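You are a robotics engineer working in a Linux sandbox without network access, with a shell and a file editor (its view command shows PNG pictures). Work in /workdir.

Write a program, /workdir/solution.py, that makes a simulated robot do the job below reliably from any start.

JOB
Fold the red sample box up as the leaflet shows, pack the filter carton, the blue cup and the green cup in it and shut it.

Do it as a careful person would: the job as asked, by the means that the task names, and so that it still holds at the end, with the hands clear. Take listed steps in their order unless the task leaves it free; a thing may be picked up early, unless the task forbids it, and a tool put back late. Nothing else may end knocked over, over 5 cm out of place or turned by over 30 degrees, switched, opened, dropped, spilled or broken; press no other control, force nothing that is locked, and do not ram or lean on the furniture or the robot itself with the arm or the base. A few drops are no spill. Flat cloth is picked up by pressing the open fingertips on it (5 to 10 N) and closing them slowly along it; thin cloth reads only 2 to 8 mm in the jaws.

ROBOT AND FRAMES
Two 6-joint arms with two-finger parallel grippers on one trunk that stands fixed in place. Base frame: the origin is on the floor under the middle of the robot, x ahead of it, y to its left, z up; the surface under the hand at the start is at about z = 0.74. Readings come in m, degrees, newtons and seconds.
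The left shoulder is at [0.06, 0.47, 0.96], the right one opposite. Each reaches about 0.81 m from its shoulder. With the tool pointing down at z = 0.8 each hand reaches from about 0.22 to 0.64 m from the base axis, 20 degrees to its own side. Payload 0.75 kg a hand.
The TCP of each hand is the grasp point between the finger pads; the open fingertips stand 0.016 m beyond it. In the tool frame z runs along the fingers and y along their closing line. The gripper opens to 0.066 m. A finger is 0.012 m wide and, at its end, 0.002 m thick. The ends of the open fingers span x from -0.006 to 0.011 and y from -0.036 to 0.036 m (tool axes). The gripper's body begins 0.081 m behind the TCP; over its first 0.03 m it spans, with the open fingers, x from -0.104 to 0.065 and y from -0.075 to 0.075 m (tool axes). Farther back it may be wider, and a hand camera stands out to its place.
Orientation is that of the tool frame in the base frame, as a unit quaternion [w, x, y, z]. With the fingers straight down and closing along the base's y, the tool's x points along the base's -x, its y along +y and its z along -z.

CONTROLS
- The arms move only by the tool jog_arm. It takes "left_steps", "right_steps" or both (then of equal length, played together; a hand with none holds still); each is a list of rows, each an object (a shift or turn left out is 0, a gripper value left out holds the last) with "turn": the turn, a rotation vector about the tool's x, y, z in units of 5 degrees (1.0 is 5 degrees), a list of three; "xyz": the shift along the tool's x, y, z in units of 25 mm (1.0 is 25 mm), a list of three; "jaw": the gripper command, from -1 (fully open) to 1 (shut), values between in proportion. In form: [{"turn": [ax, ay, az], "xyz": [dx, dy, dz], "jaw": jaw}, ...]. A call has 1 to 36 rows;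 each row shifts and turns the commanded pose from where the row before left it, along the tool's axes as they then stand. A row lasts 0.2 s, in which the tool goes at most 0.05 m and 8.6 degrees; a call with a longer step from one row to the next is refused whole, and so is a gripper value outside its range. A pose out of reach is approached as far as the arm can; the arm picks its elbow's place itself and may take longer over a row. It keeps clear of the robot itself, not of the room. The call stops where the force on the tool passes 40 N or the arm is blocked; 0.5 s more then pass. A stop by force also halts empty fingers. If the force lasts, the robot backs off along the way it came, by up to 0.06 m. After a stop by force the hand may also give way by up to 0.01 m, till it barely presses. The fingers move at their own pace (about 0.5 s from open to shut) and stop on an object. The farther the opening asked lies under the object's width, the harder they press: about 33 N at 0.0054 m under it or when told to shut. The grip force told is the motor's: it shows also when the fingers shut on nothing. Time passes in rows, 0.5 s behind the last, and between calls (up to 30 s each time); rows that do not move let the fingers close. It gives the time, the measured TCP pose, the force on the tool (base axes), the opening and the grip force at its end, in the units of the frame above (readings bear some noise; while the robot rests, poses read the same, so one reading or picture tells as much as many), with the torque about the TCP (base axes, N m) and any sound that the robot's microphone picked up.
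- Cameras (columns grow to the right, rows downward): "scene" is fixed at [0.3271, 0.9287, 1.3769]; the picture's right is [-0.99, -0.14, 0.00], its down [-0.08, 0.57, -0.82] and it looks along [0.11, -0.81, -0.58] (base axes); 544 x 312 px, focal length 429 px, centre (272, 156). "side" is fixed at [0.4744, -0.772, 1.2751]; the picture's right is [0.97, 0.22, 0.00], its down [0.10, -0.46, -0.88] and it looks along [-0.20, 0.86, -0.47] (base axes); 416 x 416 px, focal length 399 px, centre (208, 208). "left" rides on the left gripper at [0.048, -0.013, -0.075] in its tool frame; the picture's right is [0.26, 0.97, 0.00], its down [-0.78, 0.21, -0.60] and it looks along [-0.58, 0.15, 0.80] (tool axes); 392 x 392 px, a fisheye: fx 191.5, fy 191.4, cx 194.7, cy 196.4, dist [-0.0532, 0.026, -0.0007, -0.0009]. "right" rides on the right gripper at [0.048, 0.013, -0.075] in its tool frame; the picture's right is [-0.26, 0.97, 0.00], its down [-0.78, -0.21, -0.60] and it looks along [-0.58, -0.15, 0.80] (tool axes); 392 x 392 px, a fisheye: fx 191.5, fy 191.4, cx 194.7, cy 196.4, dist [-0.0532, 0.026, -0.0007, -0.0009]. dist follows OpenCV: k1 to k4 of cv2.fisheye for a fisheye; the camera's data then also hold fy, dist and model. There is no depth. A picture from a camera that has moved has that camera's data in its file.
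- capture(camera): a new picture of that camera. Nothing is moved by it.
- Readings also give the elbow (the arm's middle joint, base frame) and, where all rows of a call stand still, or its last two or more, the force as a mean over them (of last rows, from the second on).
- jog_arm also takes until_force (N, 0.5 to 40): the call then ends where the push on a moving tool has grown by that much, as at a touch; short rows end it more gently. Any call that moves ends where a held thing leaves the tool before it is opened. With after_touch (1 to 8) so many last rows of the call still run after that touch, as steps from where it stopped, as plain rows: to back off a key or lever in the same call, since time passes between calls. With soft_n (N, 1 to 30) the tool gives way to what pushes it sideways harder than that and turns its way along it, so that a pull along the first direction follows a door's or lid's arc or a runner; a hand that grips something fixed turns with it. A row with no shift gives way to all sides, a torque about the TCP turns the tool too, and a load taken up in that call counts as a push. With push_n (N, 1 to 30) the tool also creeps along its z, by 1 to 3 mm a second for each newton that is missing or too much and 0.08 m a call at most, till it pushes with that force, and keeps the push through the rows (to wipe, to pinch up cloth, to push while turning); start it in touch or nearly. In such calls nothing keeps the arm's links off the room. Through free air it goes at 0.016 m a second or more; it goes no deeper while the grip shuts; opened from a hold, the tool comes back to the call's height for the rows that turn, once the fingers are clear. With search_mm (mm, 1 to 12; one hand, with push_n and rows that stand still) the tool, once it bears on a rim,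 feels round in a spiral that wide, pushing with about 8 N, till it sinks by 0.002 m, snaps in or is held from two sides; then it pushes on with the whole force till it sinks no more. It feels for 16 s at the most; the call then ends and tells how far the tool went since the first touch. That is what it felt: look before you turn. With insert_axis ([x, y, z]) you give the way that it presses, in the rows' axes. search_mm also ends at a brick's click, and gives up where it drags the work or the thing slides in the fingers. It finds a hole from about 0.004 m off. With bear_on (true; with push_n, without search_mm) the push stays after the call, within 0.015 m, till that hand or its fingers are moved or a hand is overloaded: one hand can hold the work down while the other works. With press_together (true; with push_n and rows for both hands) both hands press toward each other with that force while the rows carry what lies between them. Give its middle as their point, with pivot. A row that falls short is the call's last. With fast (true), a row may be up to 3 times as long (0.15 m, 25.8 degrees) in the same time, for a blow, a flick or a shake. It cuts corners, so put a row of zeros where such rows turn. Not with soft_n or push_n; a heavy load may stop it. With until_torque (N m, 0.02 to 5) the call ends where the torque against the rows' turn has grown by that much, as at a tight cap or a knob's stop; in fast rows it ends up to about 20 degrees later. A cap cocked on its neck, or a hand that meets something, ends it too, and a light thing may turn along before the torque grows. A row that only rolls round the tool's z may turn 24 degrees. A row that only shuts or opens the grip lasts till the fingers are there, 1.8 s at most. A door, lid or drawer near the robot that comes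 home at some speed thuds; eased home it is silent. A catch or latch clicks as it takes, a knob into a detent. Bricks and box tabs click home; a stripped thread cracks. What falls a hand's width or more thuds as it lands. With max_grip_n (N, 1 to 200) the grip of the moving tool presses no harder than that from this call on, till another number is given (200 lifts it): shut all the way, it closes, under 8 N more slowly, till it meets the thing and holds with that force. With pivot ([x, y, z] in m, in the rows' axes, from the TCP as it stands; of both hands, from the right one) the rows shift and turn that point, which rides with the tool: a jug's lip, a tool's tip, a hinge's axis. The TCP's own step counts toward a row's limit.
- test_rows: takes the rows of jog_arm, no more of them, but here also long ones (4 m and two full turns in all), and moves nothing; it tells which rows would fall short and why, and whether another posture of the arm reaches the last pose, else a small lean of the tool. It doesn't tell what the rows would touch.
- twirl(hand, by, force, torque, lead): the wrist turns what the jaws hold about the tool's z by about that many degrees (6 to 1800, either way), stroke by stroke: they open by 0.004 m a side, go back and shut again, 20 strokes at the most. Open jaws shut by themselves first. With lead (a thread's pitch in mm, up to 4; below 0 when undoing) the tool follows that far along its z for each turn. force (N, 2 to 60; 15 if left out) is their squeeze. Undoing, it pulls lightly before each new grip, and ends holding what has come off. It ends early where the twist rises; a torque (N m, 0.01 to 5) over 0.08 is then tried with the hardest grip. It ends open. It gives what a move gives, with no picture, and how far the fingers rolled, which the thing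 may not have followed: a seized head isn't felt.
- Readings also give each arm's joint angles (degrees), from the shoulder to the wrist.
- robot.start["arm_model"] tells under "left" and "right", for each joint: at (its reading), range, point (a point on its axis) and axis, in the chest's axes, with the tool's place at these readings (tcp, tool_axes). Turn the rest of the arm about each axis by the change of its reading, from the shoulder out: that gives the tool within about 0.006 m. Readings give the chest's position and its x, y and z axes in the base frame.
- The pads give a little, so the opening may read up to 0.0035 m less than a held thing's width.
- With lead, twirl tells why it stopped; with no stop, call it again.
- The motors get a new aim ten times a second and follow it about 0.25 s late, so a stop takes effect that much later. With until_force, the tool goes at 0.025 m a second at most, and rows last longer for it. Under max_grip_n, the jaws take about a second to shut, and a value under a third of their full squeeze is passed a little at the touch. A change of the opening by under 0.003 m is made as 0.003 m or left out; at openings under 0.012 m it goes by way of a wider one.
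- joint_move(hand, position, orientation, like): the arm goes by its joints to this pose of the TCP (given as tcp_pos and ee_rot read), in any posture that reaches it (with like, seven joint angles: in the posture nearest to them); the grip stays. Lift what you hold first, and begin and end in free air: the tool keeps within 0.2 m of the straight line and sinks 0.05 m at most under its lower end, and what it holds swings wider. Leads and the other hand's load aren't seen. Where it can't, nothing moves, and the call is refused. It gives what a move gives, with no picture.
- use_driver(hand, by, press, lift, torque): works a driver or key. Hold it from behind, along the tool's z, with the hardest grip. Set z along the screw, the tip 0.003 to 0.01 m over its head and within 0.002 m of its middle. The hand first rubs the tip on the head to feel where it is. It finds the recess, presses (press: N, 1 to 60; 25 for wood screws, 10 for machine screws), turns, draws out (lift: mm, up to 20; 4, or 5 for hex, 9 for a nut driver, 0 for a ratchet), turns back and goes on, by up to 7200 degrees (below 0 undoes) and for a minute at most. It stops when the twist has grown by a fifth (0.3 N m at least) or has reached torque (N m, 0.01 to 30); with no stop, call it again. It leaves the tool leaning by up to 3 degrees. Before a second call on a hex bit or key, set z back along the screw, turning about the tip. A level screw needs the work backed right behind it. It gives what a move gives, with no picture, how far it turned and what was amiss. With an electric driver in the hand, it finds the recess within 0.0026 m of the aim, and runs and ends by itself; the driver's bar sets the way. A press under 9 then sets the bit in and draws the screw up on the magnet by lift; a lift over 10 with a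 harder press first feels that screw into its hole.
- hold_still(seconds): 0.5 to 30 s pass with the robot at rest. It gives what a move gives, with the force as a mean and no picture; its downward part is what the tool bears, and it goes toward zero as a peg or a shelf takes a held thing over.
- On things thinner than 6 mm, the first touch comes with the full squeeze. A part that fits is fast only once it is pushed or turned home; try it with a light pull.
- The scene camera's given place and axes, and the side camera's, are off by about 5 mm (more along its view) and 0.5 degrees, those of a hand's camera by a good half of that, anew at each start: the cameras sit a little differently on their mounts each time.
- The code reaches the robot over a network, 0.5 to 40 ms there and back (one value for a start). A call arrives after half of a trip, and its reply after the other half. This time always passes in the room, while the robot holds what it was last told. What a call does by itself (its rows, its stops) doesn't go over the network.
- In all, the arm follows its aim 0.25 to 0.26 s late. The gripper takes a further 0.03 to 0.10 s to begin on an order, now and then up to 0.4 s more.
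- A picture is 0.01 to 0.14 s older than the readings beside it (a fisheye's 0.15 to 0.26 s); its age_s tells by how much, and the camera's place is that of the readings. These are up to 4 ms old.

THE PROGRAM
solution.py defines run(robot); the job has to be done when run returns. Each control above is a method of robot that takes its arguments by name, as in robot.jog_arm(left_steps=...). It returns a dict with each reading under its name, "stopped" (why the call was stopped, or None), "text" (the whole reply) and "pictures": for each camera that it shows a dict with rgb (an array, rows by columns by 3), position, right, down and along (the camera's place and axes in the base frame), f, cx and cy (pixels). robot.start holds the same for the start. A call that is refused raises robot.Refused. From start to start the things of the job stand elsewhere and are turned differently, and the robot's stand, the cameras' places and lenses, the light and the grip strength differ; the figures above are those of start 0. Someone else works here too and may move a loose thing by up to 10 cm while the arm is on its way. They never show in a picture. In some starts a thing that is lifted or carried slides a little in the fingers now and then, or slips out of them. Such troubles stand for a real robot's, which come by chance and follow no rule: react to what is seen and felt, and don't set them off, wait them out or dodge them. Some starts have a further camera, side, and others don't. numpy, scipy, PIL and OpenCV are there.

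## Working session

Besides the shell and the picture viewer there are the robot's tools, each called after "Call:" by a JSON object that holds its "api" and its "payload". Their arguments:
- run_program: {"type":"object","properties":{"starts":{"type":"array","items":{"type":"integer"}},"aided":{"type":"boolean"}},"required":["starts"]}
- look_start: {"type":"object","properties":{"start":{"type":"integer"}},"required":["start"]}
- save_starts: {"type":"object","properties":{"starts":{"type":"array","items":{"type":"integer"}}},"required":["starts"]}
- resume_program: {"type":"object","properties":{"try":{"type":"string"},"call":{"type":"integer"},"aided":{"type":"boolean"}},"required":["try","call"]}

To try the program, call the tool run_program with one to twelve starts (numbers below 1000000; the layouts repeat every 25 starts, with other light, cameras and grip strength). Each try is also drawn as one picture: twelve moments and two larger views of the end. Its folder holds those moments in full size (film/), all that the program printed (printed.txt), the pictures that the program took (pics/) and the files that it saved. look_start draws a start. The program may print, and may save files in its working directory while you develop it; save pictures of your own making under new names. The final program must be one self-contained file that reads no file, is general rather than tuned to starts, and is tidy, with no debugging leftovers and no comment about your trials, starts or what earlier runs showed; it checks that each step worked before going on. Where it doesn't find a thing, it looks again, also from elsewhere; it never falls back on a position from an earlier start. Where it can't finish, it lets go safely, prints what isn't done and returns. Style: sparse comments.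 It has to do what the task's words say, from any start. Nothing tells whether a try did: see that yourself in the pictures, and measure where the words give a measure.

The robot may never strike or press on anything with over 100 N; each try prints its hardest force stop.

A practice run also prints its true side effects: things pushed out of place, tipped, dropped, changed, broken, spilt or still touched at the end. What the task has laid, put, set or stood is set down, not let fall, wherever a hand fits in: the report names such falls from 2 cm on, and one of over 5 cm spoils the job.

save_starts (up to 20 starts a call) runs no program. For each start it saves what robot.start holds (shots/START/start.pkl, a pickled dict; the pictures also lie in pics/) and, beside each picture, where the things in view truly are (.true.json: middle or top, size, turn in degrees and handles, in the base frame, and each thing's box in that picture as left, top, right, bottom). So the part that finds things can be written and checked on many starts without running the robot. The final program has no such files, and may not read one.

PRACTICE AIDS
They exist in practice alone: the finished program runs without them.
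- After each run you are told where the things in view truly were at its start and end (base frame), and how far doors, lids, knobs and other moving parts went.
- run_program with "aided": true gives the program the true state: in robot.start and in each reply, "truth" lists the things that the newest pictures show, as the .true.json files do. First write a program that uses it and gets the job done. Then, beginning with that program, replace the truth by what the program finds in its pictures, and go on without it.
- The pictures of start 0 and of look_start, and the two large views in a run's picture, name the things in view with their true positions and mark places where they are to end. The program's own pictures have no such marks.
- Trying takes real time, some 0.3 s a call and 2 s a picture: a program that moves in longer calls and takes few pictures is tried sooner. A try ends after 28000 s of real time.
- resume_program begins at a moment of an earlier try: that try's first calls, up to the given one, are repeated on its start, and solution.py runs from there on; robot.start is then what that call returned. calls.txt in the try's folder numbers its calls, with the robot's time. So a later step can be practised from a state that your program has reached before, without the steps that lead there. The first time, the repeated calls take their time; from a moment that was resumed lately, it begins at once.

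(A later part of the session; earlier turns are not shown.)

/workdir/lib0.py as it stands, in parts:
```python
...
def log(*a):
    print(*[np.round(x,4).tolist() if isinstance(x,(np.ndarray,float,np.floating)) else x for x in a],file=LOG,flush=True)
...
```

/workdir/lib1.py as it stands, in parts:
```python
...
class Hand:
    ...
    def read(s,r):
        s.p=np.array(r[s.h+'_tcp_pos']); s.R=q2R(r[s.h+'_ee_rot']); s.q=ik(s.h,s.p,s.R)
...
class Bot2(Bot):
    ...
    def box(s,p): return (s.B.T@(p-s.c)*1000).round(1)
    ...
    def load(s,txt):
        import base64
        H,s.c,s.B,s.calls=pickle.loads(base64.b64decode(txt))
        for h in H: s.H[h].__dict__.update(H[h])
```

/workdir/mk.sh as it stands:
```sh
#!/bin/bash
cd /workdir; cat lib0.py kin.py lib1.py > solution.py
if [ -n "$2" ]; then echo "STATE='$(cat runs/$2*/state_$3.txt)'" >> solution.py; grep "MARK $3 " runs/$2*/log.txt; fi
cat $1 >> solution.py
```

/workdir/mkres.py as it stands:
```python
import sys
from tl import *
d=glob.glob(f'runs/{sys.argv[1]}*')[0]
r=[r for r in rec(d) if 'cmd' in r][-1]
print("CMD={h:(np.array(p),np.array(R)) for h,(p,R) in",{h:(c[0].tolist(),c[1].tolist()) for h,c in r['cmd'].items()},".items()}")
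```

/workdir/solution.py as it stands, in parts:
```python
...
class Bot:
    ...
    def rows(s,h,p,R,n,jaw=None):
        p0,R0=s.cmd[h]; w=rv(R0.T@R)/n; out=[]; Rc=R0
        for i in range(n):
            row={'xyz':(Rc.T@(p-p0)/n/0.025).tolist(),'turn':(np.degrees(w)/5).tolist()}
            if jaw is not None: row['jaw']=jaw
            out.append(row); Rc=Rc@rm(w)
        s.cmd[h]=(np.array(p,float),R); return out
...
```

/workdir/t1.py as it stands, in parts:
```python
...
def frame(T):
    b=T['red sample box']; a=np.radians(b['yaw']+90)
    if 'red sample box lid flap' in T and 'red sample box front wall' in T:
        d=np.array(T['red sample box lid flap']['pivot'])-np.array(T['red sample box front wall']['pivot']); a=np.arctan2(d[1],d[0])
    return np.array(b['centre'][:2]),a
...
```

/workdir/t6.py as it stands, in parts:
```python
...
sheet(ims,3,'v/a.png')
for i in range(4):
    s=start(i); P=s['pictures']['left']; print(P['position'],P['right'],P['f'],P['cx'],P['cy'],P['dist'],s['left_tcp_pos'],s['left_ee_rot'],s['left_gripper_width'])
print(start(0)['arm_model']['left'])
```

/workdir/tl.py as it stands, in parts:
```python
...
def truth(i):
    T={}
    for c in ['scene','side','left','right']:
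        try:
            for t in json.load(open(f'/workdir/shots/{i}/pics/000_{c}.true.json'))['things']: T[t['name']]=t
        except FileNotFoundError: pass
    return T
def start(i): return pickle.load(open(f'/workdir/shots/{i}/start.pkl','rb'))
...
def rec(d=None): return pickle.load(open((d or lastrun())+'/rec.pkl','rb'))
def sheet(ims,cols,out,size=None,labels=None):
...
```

View /workdir/v/a.png

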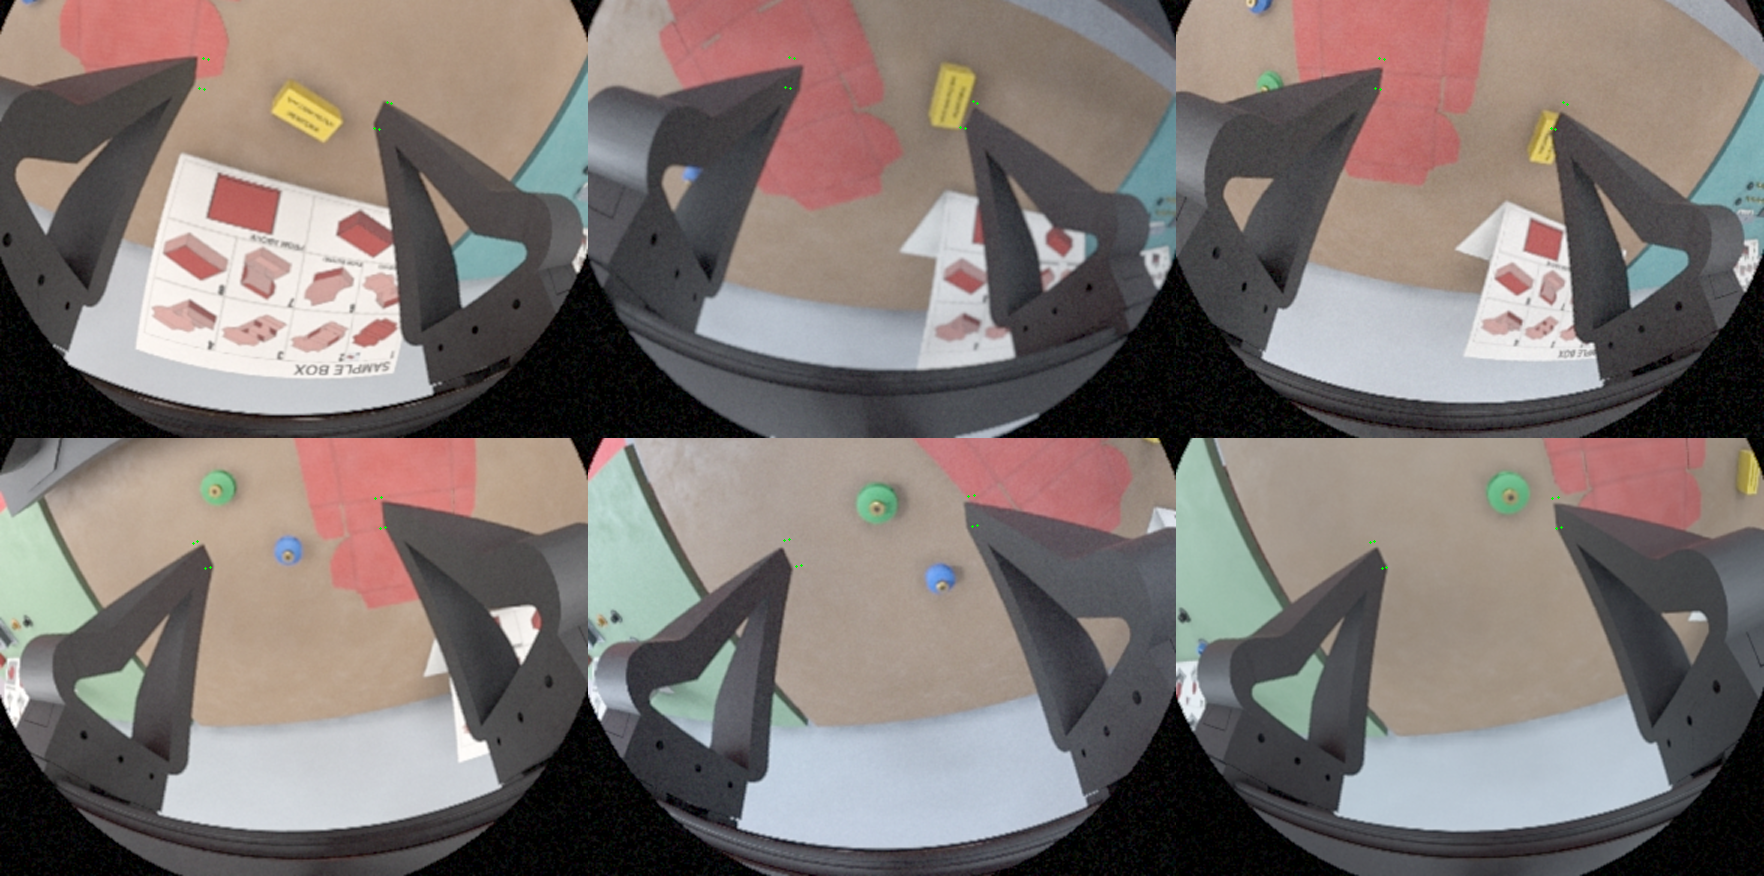

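```bash
mkdir -p /workdir/src /workdir/old; cd /workdir; mv e[1-7].py t[1-6].py lib0.py lib1.py kin.py mkres.py mk.sh old/; cat > src/a_base.py <<'E'
"""Folds the red sample box, packs it and shuts it. Lengths are in mm, angles in degrees."""
import cv2
import numpy as np
from scipy.ndimage import map_coordinates
from scipy.optimize import least_squares
from scipy.spatial.distance import cdist
from scipy.spatial.transform import Rotation

TABLE = 740.0
SIGN = {'left': 1, 'right': -1}
X, Y, Z = np.eye(3)


class Failed(Exception):
    pass


def vec(*a):
    return np.array(a, float)


def unit(v):
    return v / (np.linalg.norm(v, axis=-1, keepdims=True) + 1e-12)


def rot(v):
    return Rotation.from_rotvec(v, degrees=True).as_matrix()


def rotvec(R):
    return Rotation.from_matrix(R).as_rotvec(degrees=True)


def cos_sin(a):
    return np.cos(np.radians(a)), np.sin(np.radians(a))


def rz(a):
    c, s = cos_sin(a)
    return np.array([[c, -s, 0], [s, c, 0], [0, 0, 1]])


def ry(a):
    c, s = cos_sin(a)
    return np.array([[c, 0, s], [0, 1, 0], [-s, 0, c]])


def wrap(a):
    return (a + 180) % 360 - 180


def tool(azimuth, tilt, roll=0):
    """Fingers lean from straight down by tilt toward azimuth, rolled about their own axis."""
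    return rz(azimuth) @ ry(180 - tilt) @ rz(roll)


# ---------------------------------------------------------------- kinematics

UPPER, FORE, HAND, KINK = 305.94, 300.0, 199.7, 11.31


def shoulder(side):
    return vec(60, 470 * side, 960)


def chain(side, q):
    """Points and axes of the six joints, TCP and tool axes."""
    waist = rz(q[0])
    elbow = shoulder(side) + waist @ ry(q[1] + KINK)[:, 2] * UPPER
    fore = waist @ ry(q[1] + q[2]) @ rz(q[3])
    wrist = elbow + fore[:, 2] * FORE
    R = fore @ ry(q[4]) @ rz(q[5])
    points = np.array([shoulder(side), shoulder(side), elbow, wrist, wrist, wrist])
    axes = np.array([Z, waist[:, 1], waist[:, 1], fore[:, 2], fore[:, 1], R[:, 2]])
    return points, axes, wrist + R[:, 2] * HAND, R


def forward(side, q):
    return chain(side, q)[2:]


def inverse(side, p, R, near):
    d = p - R[:, 2] * HAND - shoulder(side)
    bend = np.arccos(np.clip((d @ d - UPPER ** 2 - FORE ** 2) / (2 * UPPER * FORE), -1, 1))
    lean = np.arctan2(np.hypot(d[0], d[1]), d[2]) - np.arctan2(FORE * np.sin(bend), UPPER + FORE * np.cos(bend))
    waist, lean, bend = np.degrees([np.arctan2(d[1], d[0]), lean, bend])
    M = (rz(waist) @ ry(lean + bend)).T @ R
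    w = np.degrees([np.arctan2(M[1, 2], M[0, 2]), np.arccos(np.clip(M[2, 2], -1, 1)), np.arctan2(M[2, 1], -M[2, 0])])
    if abs(wrap(w[0] - near[3])) > 90:
        w = vec(wrap(w[0] + 180), -w[1], wrap(w[2] + 180))
    return np.r_[waist, lean - KINK, bend + KINK, w]


def jacobian(side, q, point=np.zeros(3)):
    """Shift of a point of the tool (mm) and its turn (degrees) for each degree of the joints."""
    points, axes, p, R = chain(side, q)
    return np.r_[np.radians(np.cross(axes, p + R @ point - points).T), axes.T]


# ---------------------------------------------------------------- pictures

class Camera:
    def __init__(self, picture):
        self.rgb = picture['rgb']
        self.p = np.array(picture['position']) * 1000
        u, _, v = np.linalg.svd(np.array([picture[k] for k in ('right', 'down', 'along')]).T)
        self.R = u @ v
        self.f = vec(picture['f'], picture.get('fy', picture['f']))
        self.c = vec(picture['cx'], picture['cy'])
        self.dist = picture['dist'] if picture.get('model') == 'fisheye' else None

    def bend(self, a):
        return a * (1 + sum(k * a ** (2 * i + 2) for i, k in enumerate(self.dist)))

    def project(self, points, move=None):
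        """Pixels of the points; move is a further shift and turn of the camera."""
        p, R = (self.p, self.R) if move is None else (self.p + move[:3], rot(move[3:]) @ self.R)
        c = (points - p) @ R
        if self.dist is None:
            return self.c + self.f * c[..., :2] / np.maximum(c[..., 2:], 1e-3)
        r = np.linalg.norm(c[..., :2], axis=-1, keepdims=True) + 1e-9
        return self.c + self.f * c[..., :2] / r * self.bend(np.minimum(np.arctan2(r, c[..., 2:]), 1.5))

    def rays(self, pixels):
        m = (pixels - self.c) / self.f
        if self.dist is None:
            return unit(np.concatenate([m, np.ones_like(m[..., :1])], -1)) @ self.R.T
        a = np.linspace(0, 1.6, 400)
        a = np.interp(np.linalg.norm(m, axis=-1, keepdims=True), self.bend(a), a)
        return np.concatenate([unit(m) * np.sin(a), np.cos(a)], -1) @ self.R.T

    def covers(self, pixels, margin=3):
        h, w = self.rgb.shape[:2]
        inside = (pixels >= margin).all(-1) & (pixels < vec(w, h) - 1 - margin).all(-1)
        return inside if self.dist is None else inside & (np.linalg.norm(pixels - self.c, axis=-1) < 193 - margin)

    def move(self, move):
        self.p, self.R = self.p + move[:3], rot(move[3:]) @ self.R


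def sample(image, pixels):
    return map_coordinates(image, [pixels[..., 1], pixels[..., 0]], order=1, mode='nearest')


def along(corners, spacing, closed=False):
    """Evenly spread points of a polyline, with its direction at each."""
    corners = np.array(corners, float)
    points, ways = [], []
    for a, b in zip(corners, np.roll(corners, -1, 0) if closed else corners[1:]):
        n = int(round(np.linalg.norm(b - a) / spacing))
        points += [a + (b - a) * (i + 0.5) / n for i in range(n)]
        ways += [unit(b - a)] * n
    return np.array(points), np.array(ways)


def normals(camera, points, ways, outward, move=None):
    pixels = camera.project(points, move)
    t = unit(camera.project(points + ways, move) - pixels)
    n = np.c_[t[:, 1], -t[:, 0]]
    return pixels, n * np.sign(((camera.project(points + outward, move) - pixels) * n).sum(1, keepdims=True))


def find_drops(image, pixels, n, reach):
    """Where the image falls most steeply along each normal, and by how much."""
    s = np.arange(-reach - 1, reach + 1.01, 0.25)
    profile = sample(image, pixels[:, None] + n[:, None] * s[:, None])
    drop = profile[:, :-8] - profile[:, 8:]
    return pixels + n * s[4:-4][drop.argmax(1)][:, None], drop.max(1)


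def robust_step(residual, x, scale, prior, rounds=3):
    """Gauss-Newton with outliers played down; prior is the expected size of each unknown."""
    for _ in range(rounds):
        r = residual(x)
        J = np.array([(residual(x + d * 0.01) - r) / 0.01 for d in np.eye(len(x))]).T
        w = 1 / (1 + (r / scale) ** 2) / scale ** 2
        H = J.T @ (J * w[:, None])
        x = x - np.linalg.solve(H + np.diag(1 / prior ** 2), J.T @ (w * r) + x / prior ** 2)
    return x, H
E
cat > t7.py <<'E'
import sys; sys.path.insert(0,'src')
from a_base import *; from tl import start,sheet
np.set_printoptions(suppress=True,precision=2,linewidth=200)
def q2R(q): return Rotation.from_quat(np.roll(q,-1)).as_matrix()
def template(t):
    x0,x1,z0,a0,a1,b1,th=t; P=[];W=[];O=[]
    for s in (1,-1):
        for c,o in (([(x0-a0*3,33*s,z0-3),(x0-a0*45,33*s,z0-45)],(-1,-s,0)),([(x0+2,33*s,z0),(x1-2,33*s,z0)],(0,-s,1)),([(x1+a1*3,(33+th+b1*3)*s,z0-3),(x1+a1*28,(33+th+b1*28)*s,z0-28)],(1,0,0.5))):
            k=np.linspace(0,1,8)[:,None]; a,b=np.array(c); P+=list(a+(b-a)*k); W+=[unit(b-a)]*8; O+=[o]*8
    return np.array(P),np.array(W),np.array(O,float)
t=vec(-1,11,16,.43,.25,.5,2); C=[]
for h in ('left','right'):
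    for i in range(20):
        s=start(i); c=Camera(s['pictures'][h]); R=q2R(s[h+'_ee_rot']); c.p=R.T@(c.p-np.array(s[h+'_tcp_pos'])*1000); c.R=R.T@c.R
        c.im=-np.log(cv2.GaussianBlur(c.rgb.max(2).astype(np.float32),(0,0),.7)+10); c.x=np.zeros(6); C.append(c)
print([np.mean([c.p for c in C[k:k+20]],0) for k in(0,20)], C[0].R.T, C[20].R.T, np.std([rotvec(c.R@C[0].R.T) for c in C[:20]],0))
for c in C: c.p=vec(48.1,-12.8 if c.p[1]<0 else 12.8,-74.9)
for it in range(3):
    P,W,O=template(t)
    for c in C:
        for reach in ((10,6,3,2) if it==0 else (3,2)):
            u,n=normals(c,P,W,O,c.x); e,d=find_drops(c.im,u,n,reach); ok=d>.15
            c.x,_=robust_step(lambda x:((c.project(P,x)-e)*n).sum(1)[ok],c.x,reach/4,vec(3,3,3,.3,.3,.3))
        c.e,c.n,c.ok=e,n,ok
    def res(v):
        P=template(v[:7])[0]; xs=v[7:].reshape(-1,6)
        return np.concatenate([((c.project(P,x)-c.e)*c.n).sum(1)[c.ok]/.3 for c,x in zip(C,xs)]+[(xs/vec(3,3,3,.3,.3,.3)).ravel(),[(v[6]-2)/.3,(v[4]-.25)/.02]])
    s=least_squares(res,np.r_[t,np.ravel([c.x for c in C])],loss='soft_l1',max_nfev=6); t=s.x[:7]; xs=s.x[7:].reshape(-1,6)
    for c,x in zip(C,xs): c.x=x
    print(t,np.median(abs(s.fun))*.3,xs[:20].mean(0),xs[20:].mean(0),xs.std(0))
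print(xs[[0,1,2,20,21,22]]); P=template(t)[0]; print(np.array([np.median(abs(((c.project(P,c.x)-c.e)*c.n).sum(1))) for c in C]))
print(np.array([np.median([((c.project(P,c.x)-c.e)*c.n).sum(1) for c in C[k:k+20]],0) for k in (0,20)]).reshape(12,8))
E
python3 t7.py
```

```text
[array([ 48.17, -12.75, -74.85]), array([ 48.35,  12.69, -74.84])] [[ 0.26  0.97  0.  ]
 [-0.78  0.21 -0.6 ]
 [-0.58  0.15  0.8 ]] [[-0.26  0.97  0.  ]
 [-0.78 -0.21 -0.6 ]
 [-0.58 -0.15  0.8 ]] [0.07 0.06 0.07]
[-0.94 11.5  16.09  0.38  0.2   0.42  2.11] 0.3960217584476301 [ 2.14  1.54  1.47 -0.07 -0.19  0.04] [ 2.45 -0.09  1.58  0.04 -0.23 -0.06] [2.3  2.02 2.51 0.09 0.09 0.11]
[ 1.2  12.18 16.11  0.36  0.25  0.27 -1.74] 0.17845123417605893 [ 1.28  1.78  1.12  0.15  0.25 -0.26] [ 1.37 -0.46  1.4  -0.32 -0.03  0.35] [2.02 2.15 2.62 0.3  0.53 0.4 ]
[ 3.03 11.99 16.11  0.27  0.24  0.3  -1.75] 0.18898768336117452 [ 1.59  1.73  1.24  0.15 -0.03 -0.29] [ 1.32 -0.3   1.42 -0.25 -0.09  0.35] [2.01 2.07 2.55 0.26 0.15 0.38]
[[-1.06  2.86  3.97  0.01 -0.05 -0.07]
 [ 5.05 -1.46 -6.15 -0.01 -0.09  0.16]
 [ 3.11  0.11  1.82  0.53  0.01 -0.67]
 [ 2.38 -1.02  0.83 -0.14 -0.06  0.22]
 [ 1.3   1.33  3.28 -0.55 -0.19  0.73]
 [ 2.85  0.01  0.51 -0.43  0.01  0.56]]
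[0.24 0.3  0.28 0.29 0.25 0.21 0.16 0.25 0.22 0.2  0.21 0.14 0.17 1.64 0.29 0.21 0.21 1.52 1.84 0.27 0.22 0.39 0.27 0.25 0.18 0.23 0.19 0.19 0.24 0.24 0.2  0.26 0.28 0.26 0.23 0.24 0.21 0.19 0.2
 0.25]
[[-0.76 -0.37 -0.87 -1.5  -2.87 -4.18 -3.8  -5.04]
 [ 0.04  0.05  0.08  0.03 -0.04  0.02 -0.11  0.01]
 [ 0.1   0.05  0.03 -0.06 -0.25 -0.09 -0.13  0.02]
 [-0.53  0.11  0.17 -0.16 -0.48 -0.91 -2.81 -3.43]
 [-0.19 -0.2  -0.19 -0.14  0.06  0.05 -0.11 -0.11]
 [-0.19  0.04 -0.11 -0.06 -0.05 -0.02  0.07  0.08]
 [-0.48  0.22  0.46  0.12 -0.24 -2.42 -2.95 -3.86]
 [-0.16 -0.15 -0.12 -0.15 -0.08 -0.1   0.09  0.02]
 [-0.17  0.13 -0.02  0.04 -0.19 -0.03  0.03  0.04]
 [-0.61 -0.4  -0.94 -1.53 -2.3  -5.12 -5.65 -5.65]
 [ 0.06 -0.03  0.01  0.04 -0.18  0.   -0.01 -0.06]
 [ 0.11  0.13  0.13 -0.06 -0.12 -0.08  0.04  0.02]]
```

```bash
cd /workdir; cat >> t7.py <<'E'
ims=[]
for c in (C[0],C[20],C[13]):
    im=cv2.resize((255*(c.rgb/255.)**.5).astype(np.uint8)[110:320,50:350],None,fx=2.2,fy=2.2,interpolation=cv2.INTER_CUBIC)
    for u in c.project(P,c.x): cv2.circle(im,tuple(np.round((u-[50,110]+.5)*2.2-.5).astype(int).tolist()),1,(0,255,0),-1)
    ims.append(im)
sheet(ims,3,'v/a.png')
E
python3 t7.py >/dev/null
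```

```text
(no output)
```

View /workdir/v/a.png

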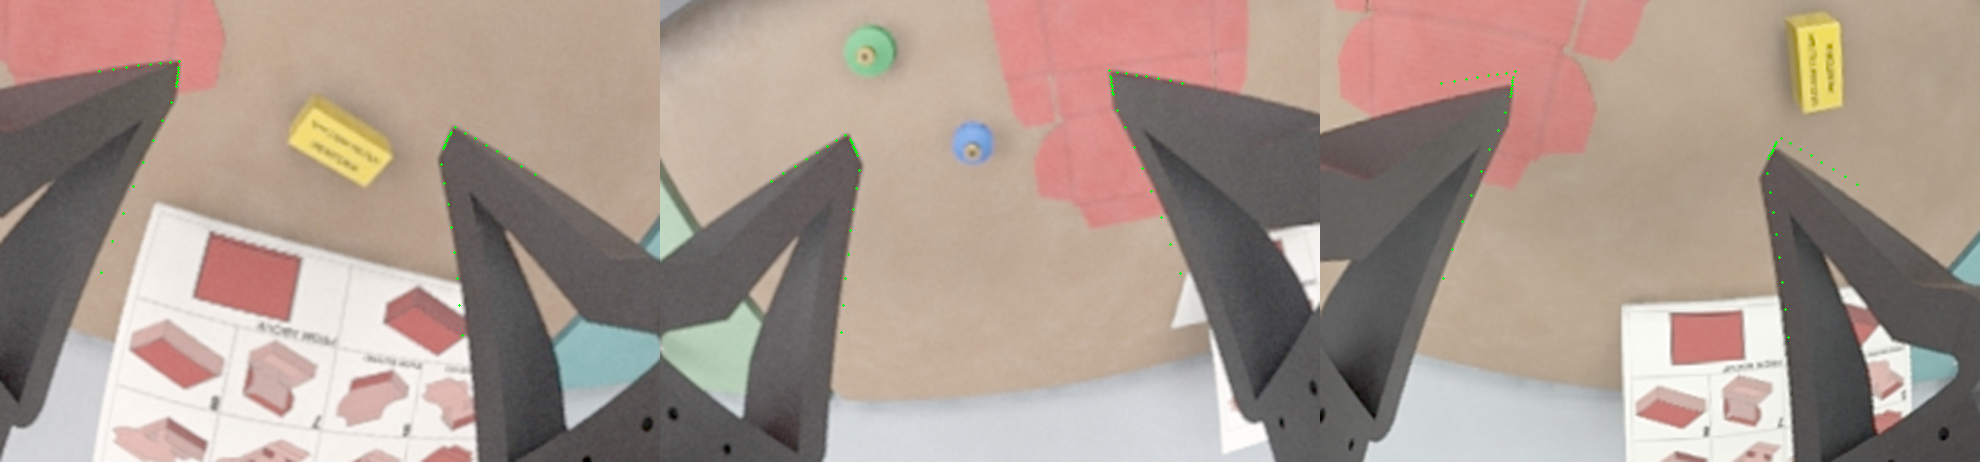

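```bash
cd /workdir; python3 - <<'E'
s=open('t7.py').read()
s=s.replace("x0,x1,z0,a0,a1,b1,th=t","x0,x1,z0,a0,a1,b1,th,b0=t").replace("(x0-a0*3,33*s,z0-3),(x0-a0*45,33*s,z0-45)","(x0-a0*3,(33+b0*3)*s,z0-3),(x0-a0*45,(33+b0*45)*s,z0-45)")
s=s.replace("t=vec(-1,11,16,.43,.25,.5,2)","t=vec(-1,11,16,.43,.25,.3,0,.06)").replace("v[:7]","v[:8]").replace("v[7:]","v[8:]").replace("x[:7]","x[:8]").replace("x[7:]","x[8:]").replace("(v[6]-2)/.3,","")
s=s.replace("        for reach in ((10,6,3,2) if it==0 else (3,2)):","""        if it<2:
            g=np.stack(np.meshgrid(*[np.arange(-9,9.1,1.5)]*3),-1).reshape(-1,1,3); u,n=normals(c,P,W,O); u=c.project(P-g)
            c.x=np.r_[g[np.clip(sample(c.im,u-2*n)-sample(c.im,u+2*n),0,.5).sum(1).argmax(),0],0,0,0]
        for reach in (4,3,2):""")
s=s.replace("max_nfev=6","max_nfev=12").replace("range(3):\n    P,W","range(4):\n    P,W")
open('t7.py','w').write(s)
E
python3 t7.py
```

```text
[array([ 48.17, -12.75, -74.85]), array([ 48.35,  12.69, -74.84])] [[ 0.26  0.97  0.  ]
 [-0.78  0.21 -0.6 ]
 [-0.58  0.15  0.8 ]] [[-0.26  0.97  0.  ]
 [-0.78 -0.21 -0.6 ]
 [-0.58 -0.15  0.8 ]] [0.07 0.06 0.07]
[ 0.95 10.92 16.    0.53  0.24  0.34 -0.01  0.12] 0.16459016059809042 [ 1.72  1.69  1.44  0.11 -0.13 -0.14] [ 0.9  -0.24  1.4  -0.16 -0.16  0.19] [2.32 2.1  2.35 0.19 0.12 0.24]
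[ 1.29 10.87 16.15  0.44  0.23  0.35 -0.01  0.11] 0.16904558960958013 [ 1.51  1.85  1.42  0.18 -0.01 -0.08] [ 0.7  -0.43  1.36 -0.24 -0.05  0.12] [2.35 2.18 2.35 0.25 0.09 0.19]
[ 1.26 10.86 16.22  0.35  0.22  0.37 -0.01  0.08] 0.16218088052335936 [ 1.26  1.63  1.46  0.07  0.13 -0.1 ] [ 0.42 -0.3   1.39 -0.17  0.11  0.13] [2.38 2.14 2.35 0.17 0.09 0.2 ]
[-0.13  8.89 14.66  0.35  0.22  0.37  2.92  0.09] 0.14345565445615716 [ 0.35  1.21 -0.01 -0.2   0.03 -0.05] [-0.41 -0.3  -0.11 -0.09 -0.04 -0.05] [2.43 1.92 2.4  0.23 0.19 0.2 ]
[[-3.43  2.81  2.32 -0.11  0.25  0.19]
 [ 1.83 -2.27 -3.93 -0.13  0.13  0.27]
 [ 1.39 -0.31  0.64  0.09  0.09 -0.09]
 [ 0.58 -0.79 -0.59  0.14  0.02 -0.13]
 [-0.6   1.59  1.95 -0.21  0.01  0.18]
 [ 1.32  0.43 -1.02 -0.06  0.03  0.22]]
[0.1  0.18 0.2  0.13 0.12 0.15 0.15 0.12 0.2  0.15 0.14 0.23 0.12 0.09 0.16 0.14 0.12 0.08 0.22 0.18 0.14 0.14 0.13 0.17 0.13 0.13 0.16 0.14 0.18 0.18 0.09 0.16 0.15 0.18 0.17 0.12 0.15 0.16 0.14
 0.16]
[[-0.13 -0.11  0.03  0.01 -0.05  0.05  0.07  0.04]
 [-0.02  0.04  0.04  0.03 -0.    0.02  0.02  0.02]
 [ 0.05  0.06 -0.04 -0.15 -0.05 -0.05  0.03  0.04]
 [-0.07  0.1  -0.05 -0.09  0.06  0.01 -0.02 -0.06]
 [-0.19 -0.04  0.    0.06  0.21  0.11 -0.02 -0.06]
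 [ 0.06  0.04 -0.08  0.   -0.05  0.01  0.02  0.05]
 [-0.05  0.1  -0.09  0.05 -0.    0.02  0.08 -0.03]
 [-0.02 -0.05 -0.02 -0.05  0.02  0.03  0.13  0.01]
 [ 0.07 -0.06  0.06 -0.15  0.04  0.04  0.02  0.04]
 [ 0.12  0.03  0.    0.11  0.02 -0.09  0.21 -0.17]
 [-0.04  0.02 -0.02  0.03  0.    0.    0.03  0.  ]
 [ 0.13  0.13 -0.08 -0.11 -0.05 -0.   -0.03  0.08]]
```

```bash
cd /workdir; python3 - <<'E'
s=open('src/a_base.py').read()
s=s.replace("def inverse(side, p, R, near):","def inverse(side, p, R):").replace("""    if abs(wrap(w[0] - near[3])) > 90:
        w = vec(wrap(w[0] + 180), -w[1], wrap(w[2] + 180))
""","")
open('src/a_base.py','w').write(s)
E
cat > x1.py <<'E'
import pickle
def q2R(q): return Rotation.from_quat(np.roll(q,-1)).as_matrix()
def hull():
    P=[]
    for s in (1,-1):
        for z,x0,x1,y in ((15,0,10,35),(-28,-17,22,57),(-50,-27,30,60),(-70,-22,22,78),(-95,-22,22,78)): P+=[(x0,s*y,z),(x1,s*y,z)]
        P+=[(64,s*28,-70),(64,s*28,-92),(-120,s*21,-90),(-120,s*21,-135),(-60,s*21,-90),(0,s*30,-200)]
    return np.array(P,float)
def run(robot):
    rng=np.random.default_rng(1); H=hull(); rec=[]; T={t['name']:t for t in robot.start['truth']}
    c=np.array(T['red sample box']['centre'])*1000; cmd={}
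    def jm(h,p,R):
        r=robot.joint_move(hand=h,position=(p/1000).tolist(),orientation=np.roll(Rotation.from_matrix(R).as_quat(),1).tolist()); cmd[h]=(p,R)
        rec.append(dict(h=h,kind='jm',cmd=(p,R),r={k:v for k,v in r.items() if k not in('pictures','truth')}))
    def go(h,q):
        s=SIGN[h]; q0=inverse(s,*cmd[h]); n=max(3,int(abs(q-q0).max()/3)); rows=[]
        for t in np.arange(1,n+1)/n:
            p,R=forward(s,q0+(q-q0)*t); p0,R0=cmd[h]; cmd[h]=p,R
            rows.append({'xyz':(R0.T@(p-p0)/25).tolist(),'turn':(rotvec(R0.T@R)/5).tolist()})
        for i in range(0,n,36): r=robot.jog_arm(**{h+'_steps':rows[i:i+36]})
        if r['stopped']: print(r['stopped']); raise Failed()
        rec.append(dict(h=h,kind='go',cmd=cmd[h],q0=q0,r={k:v for k,v in r.items() if k not in('pictures','truth')},pic=dict(robot.capture(camera=h)['pictures'][h])))
    def clear(s,q,m):
        p,R=forward(s,q); P=p+H@R.T
        return P[:,2].min()>TABLE+m and not((P[:,0]<240)&(P[:,2]<870)).any() and not((P[:,0]>590)&(P[:,1]>50)).any()
    rec.append(dict(kind='start',r={k:v for k,v in robot.start.items() if k!='pictures'}))
    park={h:(vec(300,330*SIGN[h],1000),tool(-30*SIGN[h],0)) for h in SIGN}
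    try:
        for h in SIGN: jm(h,*park[h])
        for h,s in SIGN.items():
            k=0
            for _ in range(100000):
                R=tool(s*rng.uniform(-110,0),rng.uniform(0,45),rng.uniform(-150,150)); p=c+vec(rng.uniform(-120,180),s*rng.uniform(-40,170),rng.uniform(70,170)); q=inverse(s,p,R); q0=inverse(s,*cmd[h])
                view=p+R@vec(48,0,-75); a=R@vec(-.58,.15*s,.8)
                if q[2]<40 or not 20<q[4]<115 or abs(q[3])>100 or abs(q[5])>160 or abs(q-q0).max()>70 or unit(c+vec(40,0,0)-view)@a<.75: continue
                if not all(clear(s,q0+(q-q0)*t,55) for t in np.linspace(.1,1,10)): continue
                go(h,q); k+=1
                if k==36: break
            go(h,inverse(s,cmd[h][0]+Z*80,cmd[h][1])); go(h,inverse(s,*park[h]))
    finally: pickle.dump(rec,open('rec.pkl','wb'))
E
cat src/a_base.py x1.py > solution.py
```

```text
(no output)
```

Call:
{"api": "run_program", "payload": {"starts": [2,11], "aided": true}}

```text
start 2: the program ran to its end; ended at 256 s after 154 calls; force stops 0; side effects: none; picture: runs/015_start2/film.png
truly, at the start (base frame, m): red sample box middle [0.388, -0.023, 0.741], turned -85.0 degrees; filter carton middle [0.5, 0.246, 0.755], turned 0.0 degrees; red sample box inside top [0.39, -0.023, 0.743], turned -85.0 degrees; blue cup middle [0.348, -0.228, 0.756], turned -110.0 degrees; green cup middle [0.498, -0.216, 0.754], turned 70.0 degrees; red sample box right side middle [0.399, -0.139, 0.741], turned to 0.0 degrees (shut 90.0, open 0.0); red sample box left side middle [0.378, 0.093, 0.741], turned to 0.0 degrees (shut 90.0, open 0.0); red sample box right back ear middle [0.486, -0.131, 0.741], turned to 0.0 degrees (shut 90.0, open 0.0); red sample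 box left front ear middle [0.289, 0.085, 0.741], turned to -0.0 degrees (shut 90.0, open 0.0); red sample box right front ear middle [0.309, -0.146, 0.741], turned to -0.0 degrees (shut 90.0, open 0.0); red sample box front wall middle [0.3, -0.031, 0.741], turned to -0.0 degrees (shut 90.0, open 0.0); red sample box left back ear middle [0.466, 0.1, 0.741], turned to 0.0 degrees (shut 90.0, open 0.0); red sample box wall top middle [0.272, -0.033, 0.741], turned to -0.0 degrees (shut 90.0, open 0.0); red sample box right lid wing middle [0.572, -0.112, 0.741], turned to 0.0 degrees (shut 90.0, open 0.0); red sample box inner wall middle [0.245, -0.035, 0.741], turned to -0.0 degrees (shut 90.0, open 0.0); red sample box back wall middle [0.477, -0.015, 0.741], turned to -0.0 degrees (shut 90.0, open 0.0)
truly, at the end (base frame, m): red sample box middle [0.388, -0.023, 0.741], turned -85.0 degrees; filter carton middle [0.5, 0.246, 0.755], turned 0.0 degrees; red sample box inside top [0.39, -0.023, 0.743], turned -85.0 degrees; blue cup middle [0.348, -0.228, 0.756], turned -110.0 degrees; green cup middle [0.498, -0.216, 0.754], turned 70.0 degrees; red sample box right front ear middle [0.309, -0.146, 0.741], turned to -0.0 degrees (shut 90.0, open 0.0); red sample box right side middle [0.399, -0.139, 0.741], turned to 0.0 degrees (shut 90.0, open 0.0); red sample box left front ear middle [0.289, 0.085, 0.741], turned to -0.0 degrees (shut 90.0, open 0.0); red sample box left side middle [0.378, 0.093, 0.741], turned to 0.0 degrees (shut 90.0, open 0.0); red sample box right back ear middle [0.486, -0.131, 0.741], turned to 0.0 degrees (shut 90.0, open 0.0); red sample box left back ear middle [0.466, 0.1, 0.741], turned to 0.0 degrees (shut 90.0, open 0.0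); red sample box wall top middle [0.272, -0.033, 0.741], turned to -0.0 degrees (shut 90.0, open 0.0); red sample box front wall middle [0.3, -0.031, 0.741], turned to -0.0 degrees (shut 90.0, open 0.0); red sample box inner wall middle [0.245, -0.035, 0.741], turned to -0.0 degrees (shut 90.0, open 0.0); red sample box right lid wing middle [0.572, -0.112, 0.741], turned to 0.0 degrees (shut 90.0, open 0.0); red sample box left lid wing middle [0.554, 0.097, 0.741], turned to 0.0 degrees (shut 90.0, open 0.0)
truly, parts that move: red sample box right side turns from 90 (shut) to 0 (open) degrees: 0 at the start, 0 to 0 on the way, 0 at the end; red sample box left side turns from 90 (shut) to 0 (open) degrees: 0 at the start, 0 to 0 on the way, 0 at the end; red sample box right back ear turns from 90 (shut) to 0 (open) degrees: 0 at the start, 0 to 0 on the way, 0 at the end; red sample box left front ear turns from 90 (shut) to 0 (open) degrees: -0 at the start, -0 to -0 on the way, -0 at the end; red sample box right front ear turns from 90 (shut) to 0 (open) degrees: -0 at the start, -0 to -0 on the way, -0 at the end; red sample box front wall turns from 90 (shut) to 0 (open) degrees: -0 at the start, -0 to -0 on the way, -0 at the end; red sample box left back ear turns from 90 (shut) to 0 (open) degrees: 0 at the start, 0 to 0 on the way, 0 at the end; red sample box wall top turns from 90 (shut) to 0 (open) degrees: -0 at the start, -0 to -0 on the way, -0 at the end

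start 11: the program ran to its end; ended at 260 s after 154 calls; force stops 0; side effects: none; picture: runs/015_start11/film.png
truly, at the start (base frame, m): red sample box middle [0.35, -0.018, 0.741], turned -94.0 degrees; filter carton middle [0.524, 0.239, 0.755], turned -31.0 degrees; red sample box inside top [0.351, -0.018, 0.743], turned -94.0 degrees; blue cup middle [0.42, -0.37, 0.756], turned -25.0 degrees; green cup middle [0.538, -0.252, 0.754], turned 62.0 degrees; red sample box right side middle [0.342, -0.134, 0.741], turned to 0.0 degrees (shut 90.0, open 0.0); red sample box right back ear middle [0.43, -0.14, 0.741], turned to 0.0 degrees (shut 90.0, open 0.0); red sample box right front ear middle [0.253, -0.128, 0.741], turned to -0.0 degrees (shut 90.0, open 0.0); red sample box left front ear middle [0.267, 0.103, 0.741], turned to -0.0 degrees (shut 90.0, open 0.0); red sample box left side middle [0.357, 0.098, 0.741], turned to 0.0 degrees (shut 90.0, open 0.0); red sample box front wall middle [0.261, -0.013, 0.741], turned to -0.0 degrees (shut 90.0, open 0.0); red sample box wall top middle [0.233, -0.011, 0.741], turned to -0.0 degrees (shut 90.0, open 0.0); red sample box inner wall middle [0.206, -0.009, 0.741], turned to -0.0 degrees (shut 90.0, open 0.0); red sample box right lid wing middle [0.518, -0.134, 0.741], turned to 0.0 degrees (shut 90.0, open 0.0); red sample box left back ear middle [0.445, 0.092, 0.741], turned to 0.0 degrees (shut 90.0, open 0.0); red sample box back wall middle [0.438, -0.024, 0.741], turned to -0.0 degrees (shut 90.0, open 0.0)
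truly, at the end (base frame, m): red sample box middle [0.35, -0.018, 0.741], turned -94.0 degrees; filter carton middle [0.524, 0.239, 0.755], turned -31.0 degrees; red sample box inside top [0.351, -0.018, 0.743], turned -94.0 degrees; blue cup middle [0.42, -0.37, 0.756], turned -25.0 degrees; green cup middle [0.538, -0.252, 0.754], turned 62.0 degrees; red sample box right side middle [0.342, -0.134, 0.741], turned to 0.0 degrees (shut 90.0, open 0.0); red sample box right front ear middle [0.253, -0.128, 0.741], turned to -0.0 degrees (shut 90.0, open 0.0); red sample box left front ear middle [0.267, 0.103, 0.741], turned to -0.0 degrees (shut 90.0, open 0.0); red sample box right back ear middle [0.43, -0.14, 0.741], turned to 0.0 degrees (shut 90.0, open 0.0); red sample box left side middle [0.357, 0.098, 0.741], turned to 0.0 degrees (shut 90.0, open 0.0); red sample box left back ear middle [0.445, 0.092, 0.741], turned to 0.0 degrees (shut 90.0, open 0.0); red sample box right lid wing middle [0.518, -0.134, 0.741], turned to 0.0 degrees (shut 90.0, open 0.0); red sample box front wall middle [0.261, -0.013, 0.741], turned to -0.0 degrees (shut 90.0, open 0.0); red sample box wall top middle [0.233, -0.011, 0.741], turned to -0.0 degrees (shut 90.0, open 0.0); red sample box back wall middle [0.438, -0.024, 0.741], turned to -0.0 degrees (shut 90.0, open 0.0); red sample box inner wall middle [0.206, -0.009, 0.741], turned to -0.0 degrees (shut 90.0, open 0.0)
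truly, parts that move: red sample box right side turns from 90 (shut) to 0 (open) degrees: 0 at the start, 0 to 0 on the way, 0 at the end; red sample box right back ear turns from 90 (shut) to 0 (open) degrees: 0 at the start, 0 to 0 on the way, 0 at the end; red sample box right front ear turns from 90 (shut) to 0 (open) degrees: -0 at the start, -0 to -0 on the way, -0 at the end; red sample box left front ear turns from 90 (shut) to 0 (open) degrees: -0 at the start, -0 to -0 on the way, -0 at the end; red sample box left side turns from 90 (shut) to 0 (open) degrees: 0 at the start, 0 to 0 on the way, 0 at the end; red sample box front wall turns from 90 (shut) to 0 (open) degrees: -0 at the start, -0 to -0 on the way, -0 at the end; red sample box wall top turns from 90 (shut) to 0 (open) degrees: -0 at the start, -0 to -0 on the way, -0 at the end; red sample box inner wall turns from 90 (shut) to 0 (open) degrees: -0 at the start, -0 to -0 on the way, -0 at the end
```

```bash
cd /workdir; cat > src/b_box.py <<'E'


# ---------------------------------------------------------------- the box
# Box frame: origin under the middle of the base, x toward the lid, y to the left.

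CARD = 3.0


def mirrored(half):
    return list(half) + [(x, -y) for x, y in half[::-1]]


def make_panels():
    """name: (parent, point of the crease, way from the crease to the free edge, flat outline)"""
    panels = {
        'base': (None, (0, 0), (1, 0), mirrored([(-64.1, 91.2), (64, 91.2)])),
        'front': ('base', (-64.1, 0), (-1, 0), mirrored([(-113.3, 92.7), (-64.1, 92.7)])),
        'top': ('front', (-113.3, 0), (-1, 0), mirrored([(-119.3, 90), (-113.3, 90)])),
        'inner': ('top', (-119.3, 0), (-1, 0), mirrored([(-165.5, 86), (-119.3, 89)])),
        'back': ('base', (64, 0), (1, 0), mirrored([(64, 92.7), (113, 92.7)])),
        'lid': ('back', (113, 0), (1, 0), mirrored([(113, 88), (231, 88)])),
        'flap': ('lid', (231, 0), (1, 0), mirrored([(231, 83), (271.7, 72)]))}
    for s in (1, -1):
        for name, parent, at, way, outline in (
                ('side', 'base', (0, 91.2), (0, 1), [(-60.8, 91.2), (-60.8, 141.2), (60.8, 141.2), (60.8, 91.2)]),
                ('front ear', ('side', s), (-60.8, 117), (-1, 0),
                 [(-60.8, 94.5), (-119, 94.5), (-119, 130), (-100, 139.3), (-60.8, 139.3)]),
                ('back ear', ('side', s), (60.8, 117), (1, 0),
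                 [(60.8, 139.3), (96, 139.3), (116, 130), (116, 94.5), (60.8, 94.5)]),
                ('wing', 'lid', (171, 86.7), (0, 1),
                 [(120.5, 86.7), (122, 94), (127, 102), (143, 117), (164, 128.5), (207, 128.5), (222, 86.7)])):
            panels[name, s] = parent, at * vec(1, s), way * vec(1, s), np.array(outline)[::s] * (1, s)
    return {k: (parent, np.r_[at, CARD / 2], np.r_[way, 0.0], np.array(outline, float))
            for k, (parent, at, way, outline) in panels.items()}


PANELS = make_panels()
OUTLINE = np.array(mirrored([
    (-165.5, 32), (-169.2, 33), (-169.2, 66), (-165.5, 67), (-165.5, 86), (-119.3, 89), (-119, 94.5), (-119, 130),
    (-100, 139.3), (-61, 139.3), (-61, 141.2), (61, 141.2), (61, 139.3), (96, 139.3), (116, 130), (116, 94.5),
    (120.5, 87), (122, 94), (127, 102), (143, 117), (164, 128.5), (207, 128.5), (222, 89), (231, 89), (231, 83),
    (271.7, 72)]))
RIM, RIM_WAY = along(np.c_[OUTLINE, np.full(len(OUTLINE), CARD)], 5, closed=True)
RIM_OUT = np.cross(Z, RIM_WAY)


class Box:
    def __init__(self, x, y, yaw):
        self.pose = vec(x, y, yaw)
        self.angles = dict.fromkeys(PANELS, 0.0)

    @property
    def R(self):
        return rz(self.pose[2])

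    def world(self, *point):
        """Base-frame place of a point, or of an array of points, given in the box frame."""
        return np.squeeze(np.array(point, float)) @ self.R.T + vec(*self.pose[:2], TABLE)

    def local(self, points):
        return (points - vec(*self.pose[:2], TABLE)) @ self.R

    def frames(self, angles=None):
        """For each panel the turn and shift that take its flat points into the base frame."""
        angles = {**self.angles, **(angles or {})}
        frames = {None: (self.R, self.world(0, 0, 0))}
        for name, (parent, at, way, _) in PANELS.items():
            R, t = frames[parent]
            fold = rot(np.cross(way, Z) * angles[name]) if angles[name] else np.eye(3)
            frames[name] = R @ fold, t + R @ (at - fold @ at)
        return frames


def redness(rgb):
    f = cv2.GaussianBlur(rgb.astype(np.float32), (0, 0), 0.7)
    return (f[..., 0] - f[..., 1]) / (f[..., 0] + f[..., 1] + 30)


def sight_blank(camera, box, search=7):
    """The move of the camera that lays the flat blank's outline on its picture, and how firmly it is known."""
    red, light = redness(camera.rgb), camera.rgb.max(2).astype(np.float32)
    points, ways, out = box.world(RIM), RIM_WAY @ box.R.T, RIM_OUT @ box.R.T
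    seen = np.where(light > 0.45 * np.median(light[60:250, 100:290]), red, np.nan)
    pixels, n = normals(camera, points[::3], ways[::3], out[::3])
    pairs = camera.p + 100 * camera.rays(np.array([pixels - 4 * n, pixels + 4 * n]))
    steps = np.arange(-search, search + 0.1, 1.4)
    best, move = -1, None
    for turn in np.stack(np.meshgrid(steps, steps, steps[::2]), -1).reshape(-1, 3):
        trial = np.r_[0, 0, 0, camera.R @ turn]
        inner, outer = sample(seen, camera.project(pairs, trial))
        score = np.nansum(np.clip(inner - outer, -0.15, 0.15))
        if score > best:
            best, move = score, trial
    for reach in (10, 7, 5, 3, 2):
        pixels, n = normals(camera, points, ways, out, move)
        edge, drop = find_drops(red, pixels, n, reach)
        good = (drop > 0.07) & np.isfinite(sample(seen, edge + 3 * n)) & camera.covers(edge)
        if good.sum() < 50:
            return None

        def residual(m):
            return ((camera.project(points[good], m) - edge[good]) * n[good]).sum(1)
        move, firmness = robust_step(residual, move, reach / 4, vec(30, 30, 30, 10, 10, 10))
    return (move, firmness) if (np.abs(residual(move)) < 0.7).sum() >= 50 else None
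E
cat > t8.py <<'E'
import pickle,time
exec(open('src/a_base.py').read()+open('src/b_box.py').read())
from tl import truth,start
np.set_printoptions(suppress=True,precision=2,linewidth=200)
def q2R(q): return Rotation.from_quat(np.roll(q,-1)).as_matrix()
out={}
for i in (2,11):
    R=pickle.load(open(f'runs/015_start{i}/rec.pkl','rb')); t=truth(i)['red sample box']; box=Box(t['centre'][0]*1000,t['centre'][1]*1000,t['yaw']+90)
    for h,s in SIGN.items():
        D=[]; t0=time.time()
        for r in R:
            if r.get('h')!=h: continue
            p=np.array(r['r'][h+'_tcp_pos'])*1000; Rt=q2R(r['r'][h+'_ee_rot']); d=dict(q=inverse(s,p,Rt),qc=inverse(s,*r['cmd']),q0=r.get('q0'),F=np.r_[r['r'][h+'_force'],r['r'][h+'_moment']],qr=r['r'][h+'_joint angles'])
            if 'pic' in r:
                c=Camera(r['pic']); d['mount']=(Rt.T@(c.p-p),Rt.T@c.R); f=sight_blank(c,box)
                if f: c.move(f[0]); d.update(cp=c.p,cR=c.R,H=f[1],move=f[0])
            D.append(d)
        out[i,h]=D; print(i,h,sum('cp' in d for d in D),len(D),time.time()-t0)
pickle.dump(out,open('v/cal.pkl','wb'))
for k,D in out.items():
    print(k,'after joint_move',D[0]['q']-D[0]['qc'])
    e=np.array([d['q']-d['qc'] for d in D[1:]]); dr=np.array([np.clip((d['qc']-d['q0'])/2,-1,1) for d in D[1:]])
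    f=np.array([np.polyfit(dr[:,j],e[:,j],1) for j in range(6)]); print(' band',-f[:,0],'mid',f[:,1],'res',(e-dr*f[:,0]-f[:,1]).std(0))
E
python3 t8.py
```

```text
2 left 38 39 2.982119083404541
2 right 38 39 2.998183012008667
11 left 38 39 3.0004520416259766
11 right 38 39 2.8989784717559814
(2, 'left') after joint_move [ 0.07  1.18 -0.23 -0.03  0.48 -0.13]
 band [0.05 0.76 0.5  0.22 0.22 0.15] mid [-0.06  0.95  0.63 -0.02 -0.02 -0.05] res [0.16 0.25 0.27 0.22 0.29 0.31]
(2, 'right') after joint_move [-0.23  1.23 -0.16 -0.09  0.39 -0.12]
 band [0.12 0.78 0.52 0.32 0.34 0.24] mid [-0.04  1.07  0.34 -0.13  0.16  0.  ] res [0.12 0.21 0.28 0.27 0.25 0.3 ]
(11, 'left') after joint_move [-0.12  1.09 -0.03  0.11  0.28 -0.23]
 band [0.13 0.78 0.44 0.37 0.27 0.24] mid [-0.04  1.13  0.19 -0.01  0.21 -0.06] res [0.14 0.25 0.22 0.29 0.24 0.31]
(11, 'right') after joint_move [ 0.18  1.43 -0.26  0.07  0.36  0.37]
 band [0.08 0.81 0.49 0.22 0.26 0.15] mid [-0.02  0.95  0.79  0.07 -0.38 -0.11] res [0.11 0.22 0.28 0.23 0.28 0.33]
```

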